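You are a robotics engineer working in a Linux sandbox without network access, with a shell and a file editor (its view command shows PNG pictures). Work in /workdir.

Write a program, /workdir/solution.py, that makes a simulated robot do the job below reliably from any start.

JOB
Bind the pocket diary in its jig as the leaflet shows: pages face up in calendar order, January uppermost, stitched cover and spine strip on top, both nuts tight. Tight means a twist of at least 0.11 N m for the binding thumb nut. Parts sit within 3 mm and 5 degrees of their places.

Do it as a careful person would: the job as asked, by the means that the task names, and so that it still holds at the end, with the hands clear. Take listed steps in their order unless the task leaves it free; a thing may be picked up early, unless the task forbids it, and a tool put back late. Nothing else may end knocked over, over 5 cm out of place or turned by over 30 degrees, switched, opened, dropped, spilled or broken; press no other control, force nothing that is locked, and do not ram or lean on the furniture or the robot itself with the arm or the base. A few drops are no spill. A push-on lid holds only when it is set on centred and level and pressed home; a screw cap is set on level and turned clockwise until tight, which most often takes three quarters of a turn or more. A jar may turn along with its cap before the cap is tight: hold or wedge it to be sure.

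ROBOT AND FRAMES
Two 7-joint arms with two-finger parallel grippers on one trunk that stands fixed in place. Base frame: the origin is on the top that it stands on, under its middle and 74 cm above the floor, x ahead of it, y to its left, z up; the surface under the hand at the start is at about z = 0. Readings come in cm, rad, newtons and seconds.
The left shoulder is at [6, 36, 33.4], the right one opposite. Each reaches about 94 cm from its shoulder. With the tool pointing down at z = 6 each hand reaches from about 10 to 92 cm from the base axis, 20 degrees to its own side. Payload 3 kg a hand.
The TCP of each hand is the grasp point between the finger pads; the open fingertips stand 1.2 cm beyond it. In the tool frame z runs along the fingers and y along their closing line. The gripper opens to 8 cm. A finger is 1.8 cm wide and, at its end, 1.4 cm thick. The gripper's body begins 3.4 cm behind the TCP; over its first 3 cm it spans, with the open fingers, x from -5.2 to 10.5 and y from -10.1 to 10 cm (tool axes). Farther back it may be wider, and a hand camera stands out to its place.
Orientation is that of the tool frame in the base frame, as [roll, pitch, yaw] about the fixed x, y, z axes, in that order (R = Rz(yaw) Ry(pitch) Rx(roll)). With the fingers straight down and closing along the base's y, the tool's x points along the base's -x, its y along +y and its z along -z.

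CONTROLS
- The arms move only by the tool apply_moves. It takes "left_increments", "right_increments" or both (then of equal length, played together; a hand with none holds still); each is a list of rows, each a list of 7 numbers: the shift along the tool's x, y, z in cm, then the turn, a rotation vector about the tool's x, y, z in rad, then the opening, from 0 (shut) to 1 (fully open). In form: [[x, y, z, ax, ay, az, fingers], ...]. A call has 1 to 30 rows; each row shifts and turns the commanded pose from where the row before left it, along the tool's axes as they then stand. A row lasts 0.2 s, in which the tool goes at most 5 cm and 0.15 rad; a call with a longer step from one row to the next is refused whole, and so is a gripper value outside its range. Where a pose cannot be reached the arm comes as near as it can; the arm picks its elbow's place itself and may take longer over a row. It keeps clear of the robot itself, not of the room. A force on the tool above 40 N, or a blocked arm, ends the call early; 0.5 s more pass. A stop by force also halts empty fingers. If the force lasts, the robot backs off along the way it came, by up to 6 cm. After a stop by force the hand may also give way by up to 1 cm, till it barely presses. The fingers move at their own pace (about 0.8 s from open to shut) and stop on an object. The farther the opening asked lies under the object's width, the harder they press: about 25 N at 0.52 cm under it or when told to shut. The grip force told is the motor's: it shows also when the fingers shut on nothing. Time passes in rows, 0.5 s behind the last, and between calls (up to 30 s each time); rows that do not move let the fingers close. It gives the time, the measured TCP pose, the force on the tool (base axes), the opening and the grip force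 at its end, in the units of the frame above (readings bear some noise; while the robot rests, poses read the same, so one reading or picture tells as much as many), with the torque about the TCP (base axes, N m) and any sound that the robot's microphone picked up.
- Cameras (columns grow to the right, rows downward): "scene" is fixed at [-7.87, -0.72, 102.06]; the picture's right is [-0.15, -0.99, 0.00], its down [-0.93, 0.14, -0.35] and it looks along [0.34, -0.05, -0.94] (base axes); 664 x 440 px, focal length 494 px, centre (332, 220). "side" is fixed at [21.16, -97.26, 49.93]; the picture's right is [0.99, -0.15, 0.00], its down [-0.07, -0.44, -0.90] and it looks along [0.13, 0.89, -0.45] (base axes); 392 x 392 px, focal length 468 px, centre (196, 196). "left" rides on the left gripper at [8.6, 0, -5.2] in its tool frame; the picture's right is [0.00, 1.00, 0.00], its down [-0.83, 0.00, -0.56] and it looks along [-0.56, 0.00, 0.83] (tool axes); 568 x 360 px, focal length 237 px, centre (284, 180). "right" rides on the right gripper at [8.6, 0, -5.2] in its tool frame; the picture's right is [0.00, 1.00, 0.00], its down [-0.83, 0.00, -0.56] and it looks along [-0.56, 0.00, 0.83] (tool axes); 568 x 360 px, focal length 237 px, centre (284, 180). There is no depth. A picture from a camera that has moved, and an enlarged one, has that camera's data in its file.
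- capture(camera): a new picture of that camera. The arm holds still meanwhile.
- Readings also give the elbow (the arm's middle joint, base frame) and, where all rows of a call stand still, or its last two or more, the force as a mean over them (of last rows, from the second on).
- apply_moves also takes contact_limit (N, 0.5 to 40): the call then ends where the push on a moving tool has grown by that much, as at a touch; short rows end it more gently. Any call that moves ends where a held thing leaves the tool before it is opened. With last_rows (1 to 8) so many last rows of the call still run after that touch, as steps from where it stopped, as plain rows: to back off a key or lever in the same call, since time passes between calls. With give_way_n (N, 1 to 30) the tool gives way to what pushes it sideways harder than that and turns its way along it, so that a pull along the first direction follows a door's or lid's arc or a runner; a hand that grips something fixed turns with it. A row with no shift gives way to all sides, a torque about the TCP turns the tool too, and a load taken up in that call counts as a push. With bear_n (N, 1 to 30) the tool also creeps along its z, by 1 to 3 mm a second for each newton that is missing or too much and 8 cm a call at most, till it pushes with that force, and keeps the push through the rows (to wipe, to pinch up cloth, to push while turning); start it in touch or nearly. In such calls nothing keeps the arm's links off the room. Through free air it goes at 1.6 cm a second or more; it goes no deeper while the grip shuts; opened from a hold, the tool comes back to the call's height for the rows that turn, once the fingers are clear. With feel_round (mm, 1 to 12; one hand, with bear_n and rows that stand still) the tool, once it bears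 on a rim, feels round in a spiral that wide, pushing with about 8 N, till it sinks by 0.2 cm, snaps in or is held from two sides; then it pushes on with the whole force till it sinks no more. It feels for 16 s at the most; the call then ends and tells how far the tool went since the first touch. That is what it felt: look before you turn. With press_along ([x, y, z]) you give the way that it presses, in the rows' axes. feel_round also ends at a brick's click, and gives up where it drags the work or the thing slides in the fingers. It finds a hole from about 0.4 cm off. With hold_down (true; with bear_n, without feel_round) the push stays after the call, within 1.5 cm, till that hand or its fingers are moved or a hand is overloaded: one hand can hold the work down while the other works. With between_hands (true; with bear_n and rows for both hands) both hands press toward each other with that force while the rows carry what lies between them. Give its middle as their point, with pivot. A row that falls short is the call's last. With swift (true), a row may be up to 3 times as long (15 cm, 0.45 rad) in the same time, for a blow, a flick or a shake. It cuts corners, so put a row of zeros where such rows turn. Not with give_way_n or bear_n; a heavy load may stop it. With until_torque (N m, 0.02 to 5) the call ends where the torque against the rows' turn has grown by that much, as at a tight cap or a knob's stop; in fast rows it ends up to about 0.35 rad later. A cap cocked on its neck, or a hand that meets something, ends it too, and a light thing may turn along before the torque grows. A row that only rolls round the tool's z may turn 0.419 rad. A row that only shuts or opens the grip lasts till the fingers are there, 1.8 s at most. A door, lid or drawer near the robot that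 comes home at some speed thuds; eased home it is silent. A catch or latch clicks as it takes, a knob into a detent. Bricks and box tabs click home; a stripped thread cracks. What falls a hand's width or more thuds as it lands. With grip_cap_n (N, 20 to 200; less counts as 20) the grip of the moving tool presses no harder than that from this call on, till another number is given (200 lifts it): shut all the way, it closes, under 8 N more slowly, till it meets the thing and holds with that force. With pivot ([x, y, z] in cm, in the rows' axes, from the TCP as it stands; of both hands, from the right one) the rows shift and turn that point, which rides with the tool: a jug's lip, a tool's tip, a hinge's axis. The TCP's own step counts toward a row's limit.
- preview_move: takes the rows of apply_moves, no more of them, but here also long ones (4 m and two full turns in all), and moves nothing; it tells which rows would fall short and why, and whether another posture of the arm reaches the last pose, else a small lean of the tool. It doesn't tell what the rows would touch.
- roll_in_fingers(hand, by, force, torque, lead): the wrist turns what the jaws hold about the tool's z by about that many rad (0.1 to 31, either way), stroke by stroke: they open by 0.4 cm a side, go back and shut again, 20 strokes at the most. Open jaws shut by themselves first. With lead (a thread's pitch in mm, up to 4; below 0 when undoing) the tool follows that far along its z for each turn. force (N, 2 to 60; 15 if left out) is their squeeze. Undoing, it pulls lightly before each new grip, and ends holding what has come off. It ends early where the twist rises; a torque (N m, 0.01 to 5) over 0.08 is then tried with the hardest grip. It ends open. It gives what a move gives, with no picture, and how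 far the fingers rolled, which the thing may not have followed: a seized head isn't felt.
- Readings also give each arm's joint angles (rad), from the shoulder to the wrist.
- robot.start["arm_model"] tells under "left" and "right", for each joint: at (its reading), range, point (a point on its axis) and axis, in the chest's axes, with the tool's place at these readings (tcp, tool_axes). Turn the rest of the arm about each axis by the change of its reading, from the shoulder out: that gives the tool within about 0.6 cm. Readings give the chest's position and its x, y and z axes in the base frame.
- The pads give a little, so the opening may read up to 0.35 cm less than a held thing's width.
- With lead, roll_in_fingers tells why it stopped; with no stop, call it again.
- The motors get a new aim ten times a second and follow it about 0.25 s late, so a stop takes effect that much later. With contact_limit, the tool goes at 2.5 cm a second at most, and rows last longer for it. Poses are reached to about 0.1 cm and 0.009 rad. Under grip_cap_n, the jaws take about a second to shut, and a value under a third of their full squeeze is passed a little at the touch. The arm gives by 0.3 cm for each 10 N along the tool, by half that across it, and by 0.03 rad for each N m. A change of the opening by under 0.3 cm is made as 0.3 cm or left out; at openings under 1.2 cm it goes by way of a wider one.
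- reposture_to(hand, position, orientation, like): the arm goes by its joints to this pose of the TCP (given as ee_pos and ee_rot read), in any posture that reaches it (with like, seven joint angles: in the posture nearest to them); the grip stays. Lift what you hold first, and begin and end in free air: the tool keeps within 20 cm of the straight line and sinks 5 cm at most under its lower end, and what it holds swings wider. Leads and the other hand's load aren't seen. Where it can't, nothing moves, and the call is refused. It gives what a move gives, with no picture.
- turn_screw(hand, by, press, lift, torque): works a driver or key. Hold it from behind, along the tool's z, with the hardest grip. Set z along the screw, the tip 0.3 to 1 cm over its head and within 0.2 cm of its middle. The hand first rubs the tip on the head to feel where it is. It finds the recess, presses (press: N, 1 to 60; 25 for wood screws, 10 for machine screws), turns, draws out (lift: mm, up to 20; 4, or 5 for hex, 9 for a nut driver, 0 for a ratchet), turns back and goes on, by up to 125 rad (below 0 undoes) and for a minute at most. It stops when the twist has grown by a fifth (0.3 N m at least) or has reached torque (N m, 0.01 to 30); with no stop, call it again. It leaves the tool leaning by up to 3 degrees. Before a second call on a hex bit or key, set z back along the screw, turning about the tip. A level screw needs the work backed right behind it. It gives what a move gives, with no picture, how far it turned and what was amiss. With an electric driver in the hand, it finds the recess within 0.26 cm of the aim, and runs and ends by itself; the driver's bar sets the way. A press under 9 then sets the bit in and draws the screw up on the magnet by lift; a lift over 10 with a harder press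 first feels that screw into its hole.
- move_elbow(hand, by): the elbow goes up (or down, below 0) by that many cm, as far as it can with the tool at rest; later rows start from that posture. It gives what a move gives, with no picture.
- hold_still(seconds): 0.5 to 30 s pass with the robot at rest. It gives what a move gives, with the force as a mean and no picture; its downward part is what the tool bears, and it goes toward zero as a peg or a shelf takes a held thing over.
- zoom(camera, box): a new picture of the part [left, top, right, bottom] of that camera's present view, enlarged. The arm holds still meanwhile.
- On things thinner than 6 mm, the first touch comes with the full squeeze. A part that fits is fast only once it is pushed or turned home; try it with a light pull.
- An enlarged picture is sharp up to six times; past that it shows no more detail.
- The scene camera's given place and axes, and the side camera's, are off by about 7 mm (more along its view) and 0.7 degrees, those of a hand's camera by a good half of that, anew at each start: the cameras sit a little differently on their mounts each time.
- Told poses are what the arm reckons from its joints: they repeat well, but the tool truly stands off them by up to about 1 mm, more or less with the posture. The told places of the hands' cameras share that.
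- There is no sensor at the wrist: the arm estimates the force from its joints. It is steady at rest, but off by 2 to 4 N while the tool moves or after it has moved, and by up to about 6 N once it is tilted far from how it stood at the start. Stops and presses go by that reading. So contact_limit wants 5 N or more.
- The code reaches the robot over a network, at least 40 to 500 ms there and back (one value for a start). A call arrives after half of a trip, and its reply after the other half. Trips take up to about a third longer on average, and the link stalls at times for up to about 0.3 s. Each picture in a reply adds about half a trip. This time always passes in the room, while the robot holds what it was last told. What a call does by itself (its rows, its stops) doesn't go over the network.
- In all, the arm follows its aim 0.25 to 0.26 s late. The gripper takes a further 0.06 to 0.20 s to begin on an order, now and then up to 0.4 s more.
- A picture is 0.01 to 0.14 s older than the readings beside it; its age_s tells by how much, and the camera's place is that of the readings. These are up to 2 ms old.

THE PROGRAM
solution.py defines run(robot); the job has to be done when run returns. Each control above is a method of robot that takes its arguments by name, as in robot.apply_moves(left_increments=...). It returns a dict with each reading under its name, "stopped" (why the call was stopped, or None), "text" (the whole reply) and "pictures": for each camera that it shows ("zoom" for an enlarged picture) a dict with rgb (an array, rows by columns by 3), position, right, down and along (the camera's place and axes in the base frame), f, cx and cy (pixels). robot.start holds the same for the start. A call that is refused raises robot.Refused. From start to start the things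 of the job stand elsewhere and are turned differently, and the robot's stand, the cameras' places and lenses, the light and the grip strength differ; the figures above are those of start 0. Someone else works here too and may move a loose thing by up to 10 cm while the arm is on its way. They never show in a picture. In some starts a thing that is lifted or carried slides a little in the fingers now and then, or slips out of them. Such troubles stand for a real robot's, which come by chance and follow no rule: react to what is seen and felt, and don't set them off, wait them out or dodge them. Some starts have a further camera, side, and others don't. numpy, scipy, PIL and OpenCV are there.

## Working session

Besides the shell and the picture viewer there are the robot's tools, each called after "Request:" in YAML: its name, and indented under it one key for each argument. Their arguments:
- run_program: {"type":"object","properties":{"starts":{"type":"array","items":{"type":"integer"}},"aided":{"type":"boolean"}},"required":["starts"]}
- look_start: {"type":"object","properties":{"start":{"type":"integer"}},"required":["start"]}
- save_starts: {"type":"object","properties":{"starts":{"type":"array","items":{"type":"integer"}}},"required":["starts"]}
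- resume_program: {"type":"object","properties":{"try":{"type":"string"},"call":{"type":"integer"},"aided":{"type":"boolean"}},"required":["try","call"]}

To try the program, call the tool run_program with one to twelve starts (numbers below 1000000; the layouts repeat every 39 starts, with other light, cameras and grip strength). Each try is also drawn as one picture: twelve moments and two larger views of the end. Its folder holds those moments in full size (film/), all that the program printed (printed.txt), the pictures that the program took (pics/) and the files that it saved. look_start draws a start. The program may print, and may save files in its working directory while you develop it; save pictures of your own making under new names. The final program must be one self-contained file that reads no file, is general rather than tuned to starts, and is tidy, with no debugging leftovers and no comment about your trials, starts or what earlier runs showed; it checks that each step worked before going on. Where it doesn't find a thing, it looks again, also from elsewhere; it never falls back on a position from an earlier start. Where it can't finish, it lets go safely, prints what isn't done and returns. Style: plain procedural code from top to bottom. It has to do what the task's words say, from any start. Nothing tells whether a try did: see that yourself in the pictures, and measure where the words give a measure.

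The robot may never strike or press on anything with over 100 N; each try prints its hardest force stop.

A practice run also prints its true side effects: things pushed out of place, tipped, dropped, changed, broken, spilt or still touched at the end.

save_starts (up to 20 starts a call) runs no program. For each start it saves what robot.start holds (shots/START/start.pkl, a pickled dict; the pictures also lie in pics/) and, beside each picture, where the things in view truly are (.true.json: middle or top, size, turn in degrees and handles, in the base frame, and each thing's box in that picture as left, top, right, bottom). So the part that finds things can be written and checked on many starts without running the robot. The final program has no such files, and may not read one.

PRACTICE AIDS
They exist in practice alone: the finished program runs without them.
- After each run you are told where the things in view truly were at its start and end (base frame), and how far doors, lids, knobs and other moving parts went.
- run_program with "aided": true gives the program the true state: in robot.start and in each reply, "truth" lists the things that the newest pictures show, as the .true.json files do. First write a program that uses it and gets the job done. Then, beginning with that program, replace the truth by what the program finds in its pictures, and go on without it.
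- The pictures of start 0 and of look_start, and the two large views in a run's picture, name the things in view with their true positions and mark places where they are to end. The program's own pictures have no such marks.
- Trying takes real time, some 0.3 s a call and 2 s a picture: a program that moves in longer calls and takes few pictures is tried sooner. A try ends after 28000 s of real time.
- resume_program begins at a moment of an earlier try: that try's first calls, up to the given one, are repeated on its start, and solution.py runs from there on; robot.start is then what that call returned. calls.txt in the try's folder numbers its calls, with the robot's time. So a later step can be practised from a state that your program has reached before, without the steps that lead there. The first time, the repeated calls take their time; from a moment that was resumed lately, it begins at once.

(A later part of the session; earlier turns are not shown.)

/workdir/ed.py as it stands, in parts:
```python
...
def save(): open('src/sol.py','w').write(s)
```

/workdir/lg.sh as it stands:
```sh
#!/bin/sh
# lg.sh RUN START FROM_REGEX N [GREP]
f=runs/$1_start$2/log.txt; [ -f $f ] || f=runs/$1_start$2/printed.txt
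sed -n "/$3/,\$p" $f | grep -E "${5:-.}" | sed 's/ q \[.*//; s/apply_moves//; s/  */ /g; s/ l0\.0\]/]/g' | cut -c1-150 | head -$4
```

Request:
resume_program:
  try: "runs/076_start1016"
  call: 263

```text
start 1016: the program ran to its end; ended at 722 s after 184 calls; force stops 0; side effects: hw strip is still touched; picture: runs/077_start1016/film.png
truly, at the start (base frame, cm): back cover middle [34.9, 12.9, 4.1], turned -67.0 degrees; purple page block middle [27.0, -27.1, 2.2], turned -94.0 degrees; orange page block middle [18.7, 15.9, 2.2], turned -67.0 degrees; blue page block middle [41.5, -19.1, 2.2], turned -94.0 degrees; yellow page block middle [22.2, 7.6, 2.2], turned -67.0 degrees; green page block middle [40.8, -28.1, 2.2], turned -94.0 degrees; pink page block middle [31.5, 21.2, 2.2], turned -67.0 degrees; stitched front cover middle [27.7, -18.1, 2.2], turned -94.0 degrees; spine strip middle [43.7, -41.2, 1.8], turned -81.0 degrees; binding thumb nut middle [6.2, -12.9, 0.6], turned 52.0 degrees; binding thumb nut middle [21.8, -36.8, 0.6], turned 53.0 degrees; leaflet middle [64.7, -14.1, 13.3], turned -89.0 degrees; strip rest middle [38.8, -42.0, 0.8], turned -81.0 degrees; gathering board middle [34.2, -23.1, 1.0], turned -94.0 degrees; cotton reel middle [67.6, -55.0, 2.8], turned -90.0 degrees; gathering board middle [26.8, 14.4, 1.0], turned -67.0 degrees
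truly, at the end (base frame, cm): back cover middle [31.6, -5.0, 4.7], turned -90.0 degrees; purple page block middle [31.6, -5.0, 3.1], turned -90.0 degrees; orange page block middle [31.7, -5.0, 3.5], turned -90.0 degrees; blue page block middle [31.6, -5.0, 3.9], turned -90.0 degrees; yellow page block middle [31.6, -5.0, 4.3], turned -90.0 degrees; green page block middle [31.7, -5.0, 4.7], turned -90.0 degrees; pink page block middle [31.6, -5.0, 5.1], turned -90.0 degrees; stitched front cover middle [31.6, -5.1, 5.4], turned -90.0 degrees; spine strip middle [47.3, -7.7, 8.0], turned 60.0 degrees; binding thumb nut middle [6.2, -12.9, 0.6], turned 52.0 degrees; binding thumb nut middle [21.8, -36.8, 0.6], turned 53.0 degrees; leaflet middle [64.7, -14.1, 13.3], turned -89.0 degrees; gathering board middle [34.1, -25.1, 1.0], turned -102.0 degrees; gathering board middle [26.8, 14.4, 1.0], turned -67.0 degrees; strip rest middle [38.8, -42.0, 0.8], turned -81.0 degrees
^^^
SystemError: time
```

```bash
cd /workdir && cp src/sol_v4.py solution.py; ./lg.sh 077 1016 'stack spine' 70 'grip|close_on|plan_push|push_clear|pick|set_down|!|fingers|thread'
```

```text
434s c35 pick spine strip [37.75 -22.75 1.60 y-6.0] None
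434s c36 grip left [0. 0.] (0, True) previews 11
449s c39 grip left [0. 0.] (0, True) previews 12
459s c44 ! stopped in row 11 (left hand): touch; the commande [37.61, -22.95, 3.36] F [0.3, 0.3, 0.2] w 3.55 q 
463s c45 = close_on False
463s c46 fingers 3.58 -> 3.57 0.1 [37.61 -22.94 3.45 y-6.9 l2.3]
464s c48 grip left [0. 0.] (1.5, True) previews 13
474s c53 ! stopped in row 12 (left hand): touch; the commande [39.18, -23.02, 3.28] F [0.9, -0.7, -0.2] w 3.57 q 
478s c54 = close_on False
479s c55 fingers 3.58 -> 3.57 0.0 [39.16 -23.02 3.39 y-7.0 l0.9]
480s c57 grip left [0. 0.] (-1.5, True) previews 14
480s c57 plan_push spine strip [37.61 -22.88 0.68 y-7.2 l0.9]
480s c57 = plan_push None
492s c62 ! stopped in row 11 (left hand): touch; the commande [36.3, -22.71, 3.3] F [0.5, 0.0, 0.5] w 3.55 q 
495s c63 = close_on False
496s c64 fingers 3.58 -> 3.57 0.1 [36.27 -22.67 3.41 y-7.1 l2.3]
497s c66 grip left [0. 0.] (3.6, False) previews 15
497s c66 plan_push spine strip [37.66 -22.89 0.69 y-7.1 l2.2]
497s c66 = plan_push None
509s c71 ! stopped in row 12 (left hand): touch; the commande [41.22, -23.52, 3.27] F [0.6, -0.2, 0.9] w 3.55 q 
512s c72 = close_on False
513s c73 fingers 3.58 -> 3.57 0.1 [41.15 -23.47 3.38 y-7.3 l0.9]
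514s c75 grip left [ 0. -12.] (-1.5, True) previews 16
514s c75 plan_push spine strip [37.65 -22.94 0.64 y-7.2 l0.6]
514s c75 = plan_push None
524s c80 ! stopped in row 13 (left hand): touch; the commande [36.12, -22.96, 3.14] F [-0.7, -1.4, 1.6] w 3.55 q 
528s c81 = close_on False
529s c82 fingers 3.58 -> 3.57 0.1 [36.14 -22.85 3.26 y-7.3 l10.3]
530s c84 grip left [ 0. -12.] (1.5, True) previews 17
530s c84 plan_push spine strip [37.81 -23.06 0.67 y-7.3 l1.9]
530s c84 = plan_push None
541s c89 ! stopped in row 11 (left hand): touch; the commande [38.99, -23.35, 3.41] F [-0.1, -1.3, 1.2] w 3.55 q 
545s c90 = close_on False
546s c91 fingers 3.58 -> 3.57 0.1 [39.00 -23.33 3.51 y-7.4 l9.9]
547s c93 grip left [-22. 0.] (-3.6, False) previews 18
547s c93 plan_push spine strip [37.83 -23.11 0.66 y-7.2 l1.9]
547s c93 = plan_push None
559s c98 ! stopped in row 14 (left hand): touch; the commande [34.83, -23.13, 1.88] F [0.6, -0.2, 0.2] w 3.58 q 
564s c99 = close_on False
564s c100 fingers 3.58 -> 3.57 0.1 [34.84 -23.10 1.97 y-29.0 l0.2]
565s c102 grip left [22. 0.] (-3.6, False) previews 19
565s c102 plan_push spine strip [38.48 -23.45 0.00 y-6.9]
565s c102 = plan_push None
576s c107 ! stopped in row 14 (left hand): touch; the commande [35.14, -22.67, 1.87] F [0.4, -0.6, 1.4] w 3.55 q 
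580s c108 = close_on False
581s c109 fingers 3.58 -> 3.57 0.1 [35.15 -22.67 1.95 y14.6 l0.2]
582s c111 grip left [22. 0.] (3.6, False) previews 20
582s c111 plan_push spine strip [38.64 -23.08 0.00 y-7.6]
582s c111 = plan_push None
593s c116 ! stopped in row 10 (left hand): touch; the commande [41.41, -23.68, 3.28] F [1.0, -0.9, -0.5] w 3.57 q 
597s c117 = close_on False
598s c118 fingers 3.58 -> 3.57 0.0 [41.41 -23.66 3.40 y14.2 l1.2]
598s c119 = pick None
608s c122 pick spine strip [38.00 -23.25 1.60 y-6.0] None
619s c124 grip left [0. 0.] (0, True) previews 21
624s c127 grip left [0. 0.] (0, True) previews 22
634s c132 ! stopped in row 12 (left hand): touch; the commande [38.08, -23.39, 3.28] F [-1.1, -1.0, 0.7] w 3.57 q 
638s c133 = close_on False
639s c134 fingers 3.58 -> 3.57 0.0 [38.07 -23.31 3.39 y-7.5 l1.9]
640s c136 grip left [0. 0.] (-1.5, True) previews 23
649s c141 ! stopped in row 12 (left hand): touch; the commande [36.59, -23.24, 3.3] F [0.5, -0.9, 0.6] w 3.57 q 
653s c142 = close_on False
654s c143 fingers 3.58 -> 3.57 0.1 [36.63 -23.13 3.39 y-7.4 l1.8]
654s c145 grip left [0. 0.] (1.5, True) previews 24
654s c145 plan_push spine strip [37.96 -23.34 0.70 y-7.4 l1.9]
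654s c145 = plan_push None
664s c150 ! stopped in row 12 (left hand): touch; the commande [39.51, -23.66, 3.29] F [-0.4, -1.1, 1.3] w 3.57 q 
668s c151 = close_on False
669s c152 fingers 3.58 -> 3.57 0.0 [39.50 -23.60 3.38 y-7.6 l1.1]
670s c154 grip left [0. 0.] (3.6, False) previews 25
```

```bash
cd /workdir && cp src/sol.py src/sol_v5_untested.py && cp src/sol_v4.py src/sol.py && cmp solution.py runs/076_start1012/solution.py && echo same; ./lg.sh 077 1016 '^670s' 24 'grip|close_on|push_clear|set_down|!|fingers|thread' | tail -16
python3 - <<'E'
import glob,os,json,numpy as np
from PIL import Image, ImageDraw
out=[]
for s in range(1012,1024):
    fs=sorted(glob.glob(f'runs/076_start{s}/pics/*.png'),key=lambda f:int(os.path.basename(f).split('_')[0]))
    kinds={}
    hit=[]
    for f in fs:
        k=os.path.basename(f).split('_',1)[1][:-4]; kinds[k]=kinds.get(k,0)+1
        if k in('left','right'):
            a=np.asarray(Image.open(f).convert('RGB')).astype(float)
            h,w=a.shape[:2]
            p=a[int(h*.76):int(h*.84),int(w*.47):int(w*.53)]
            if p.mean()<48 and np.ptp(p.mean((0,1)))<9: hit.append(f)
    print(s,kinds,[os.path.basename(f) for f in hit][:8])
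    out+=[(s,f) for f in hit[:3]]
W,H=284,180
S=Image.new('RGB',(W*4,H*max(1,(len(out)+3)//4)))
for i,(s,f) in enumerate(out):
    im=Image.open(f).convert('RGB').resize((W,H)); ImageDraw.Draw(im).text((4,4),f'{s} '+os.path.basename(f),fill=(255,255,0)); S.paste(im,(i%4*W,i//4*H))
S.save('x_empty.png')
E
```

```text
same
670s c154 grip left [0. 0.] (3.6, False) previews 25
679s c159 ! stopped in row 11 (left hand): touch; the commande [41.68, -23.9, 3.28] F [0.5, -0.7, 1.5] w 3.57 q 
683s c160 = close_on False
684s c161 fingers 3.58 -> 3.57 0.1 [41.70 -23.90 3.39 y-7.5 l1.2]
685s c163 grip left [ 0. -12.] (-1.5, True) previews 26
695s c168 ! stopped in row 12 (left hand): touch; the commande [36.47, -23.27, 3.18] F [-0.9, 0.6, 2.1] w 3.55 q 
699s c169 = close_on False
700s c170 fingers 3.58 -> 3.57 0.0 [36.48 -23.24 3.27 y-7.5 l10.1]
701s c172 grip left [-22. 0.] (-3.6, False) previews 27
712s c177 ! stopped in row 13 (left hand): touch; the commande [34.82, -23.11, 1.92] F [-0.2, -1.2, 2.1] w 3.55 q 
718s c179 fingers 0 -> 1.4 19.8 [34.82 -23.10 2.02 y-30.0 l1.4]
718s c179 = close_on True
720s c182 set_down
1012 {'scene': 3, 'left': 63, 'right': 51, 'side': 1, 'zoom': 7} ['018_right.png', '135_left.png']
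1013 {'scene': 3, 'left': 49, 'right': 54, 'side': 1, 'zoom': 6} ['040_left.png']
1014 {'scene': 3, 'left': 36, 'right': 69, 'side': 1, 'zoom': 6} ['018_right.png']
1015 {'scene': 3, 'left': 33, 'right': 79, 'side': 1, 'zoom': 8} []
1016 {'scene': 4, 'left': 140, 'right': 158, 'side': 1} ['089_left.png', '297_right.png', '595_right.png', '997_left.png']
1017 {'scene': 5, 'left': 76, 'right': 46, 'side': 1, 'zoom': 8} []
1018 {'scene': 3, 'left': 34, 'right': 73, 'side': 1, 'zoom': 6} ['095_left.png']
1019 {'scene': 3, 'left': 30, 'right': 75, 'side': 1, 'zoom': 7} []
1020 {'scene': 5, 'left': 59, 'right': 52, 'side': 1, 'zoom': 6} ['094_left.png']
1021 {'scene': 4, 'left': 62, 'right': 45, 'side': 1, 'zoom': 6} ['018_right.png']
1022 {'scene': 3, 'left': 37, 'right': 65, 'side': 1, 'zoom': 6} []
1023 {'scene': 4, 'left': 28, 'right': 90, 'side': 1, 'zoom': 7} ['018_right.png']
```

View /workdir/runs/076_start1020/film.png

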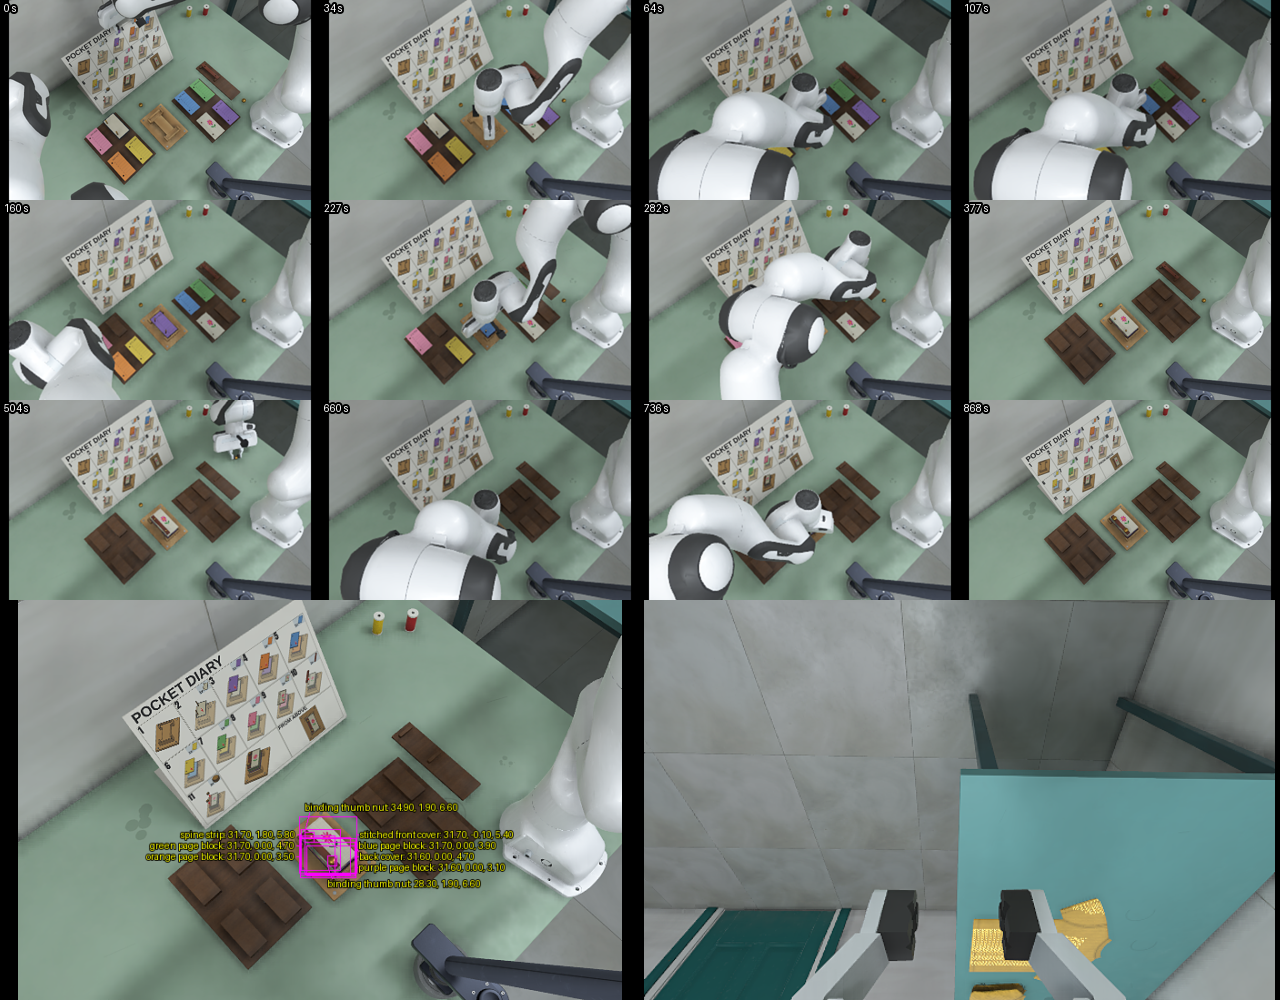

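View /workdir/x_empty.png

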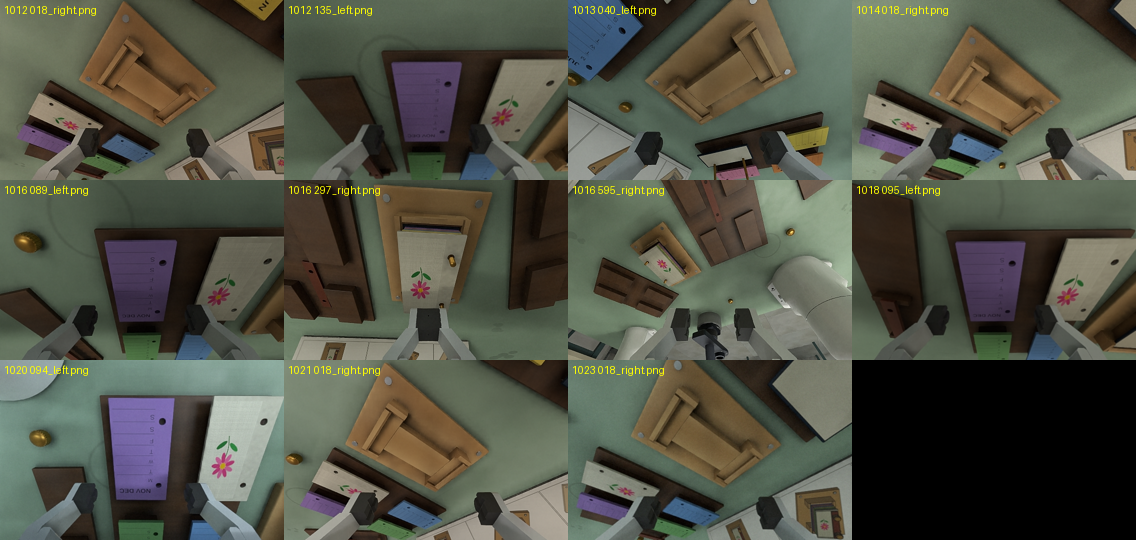

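```bash
cd /workdir && python3 - <<'E'
import glob,os,json
from PIL import Image, ImageDraw
rows=[]
for s in [1012,1015,1017,1019,1020,1021,1023]:
    fs=sorted(glob.glob(f'runs/076_start{s}/pics/*_zoom.png'),key=lambda f:int(os.path.basename(f).split('_')[0]))
    rows.append((s,fs))
W,H=160,112
S=Image.new('RGB',(W*8,H*len(rows)))
for r,(s,fs) in enumerate(rows):
    for i,f in enumerate(fs[:8]):
        im=Image.open(f).convert('RGB').resize((W,H)); ImageDraw.Draw(im).text((2,2),f'{s} '+os.path.basename(f)[:3],fill=(255,255,0)); S.paste(im,(i*W,r*H))
S.save('x_zooms.png')
E
grep -nE "open\(|pickle|trial|start [0-9]|TODO|debug" solution.py; grep -n "#" solution.py; cmp solution.py runs/076_start1023/solution.py && echo identical
```

```text
21:# Colours relative to the table mat, as log(RB/GG), log(R/B) and log brightness, then their tolerances.
60:# ---------------------------------------------------------------- geometry
120:# ---------------------------------------------------------------- pictures
323:# ---------------------------------------------------------------- moving
448:# ---------------------------------------------------------------- the room
589:# ---------------------------------------------------------------- picking up and setting down
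933:# ---------------------------------------------------------------- stacking
1056:# ---------------------------------------------------------------- nuts
1218:# ---------------------------------------------------------------- the job
identical
```

View /workdir/x_zooms.png

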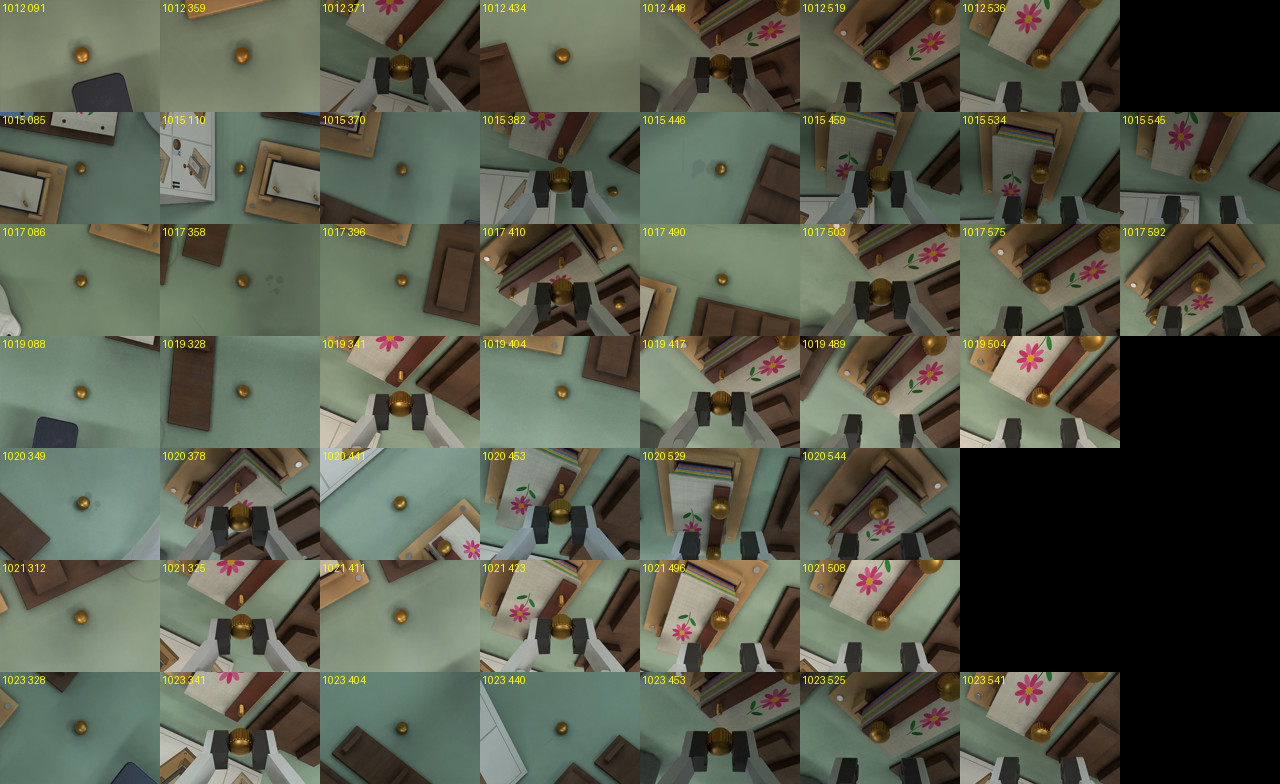

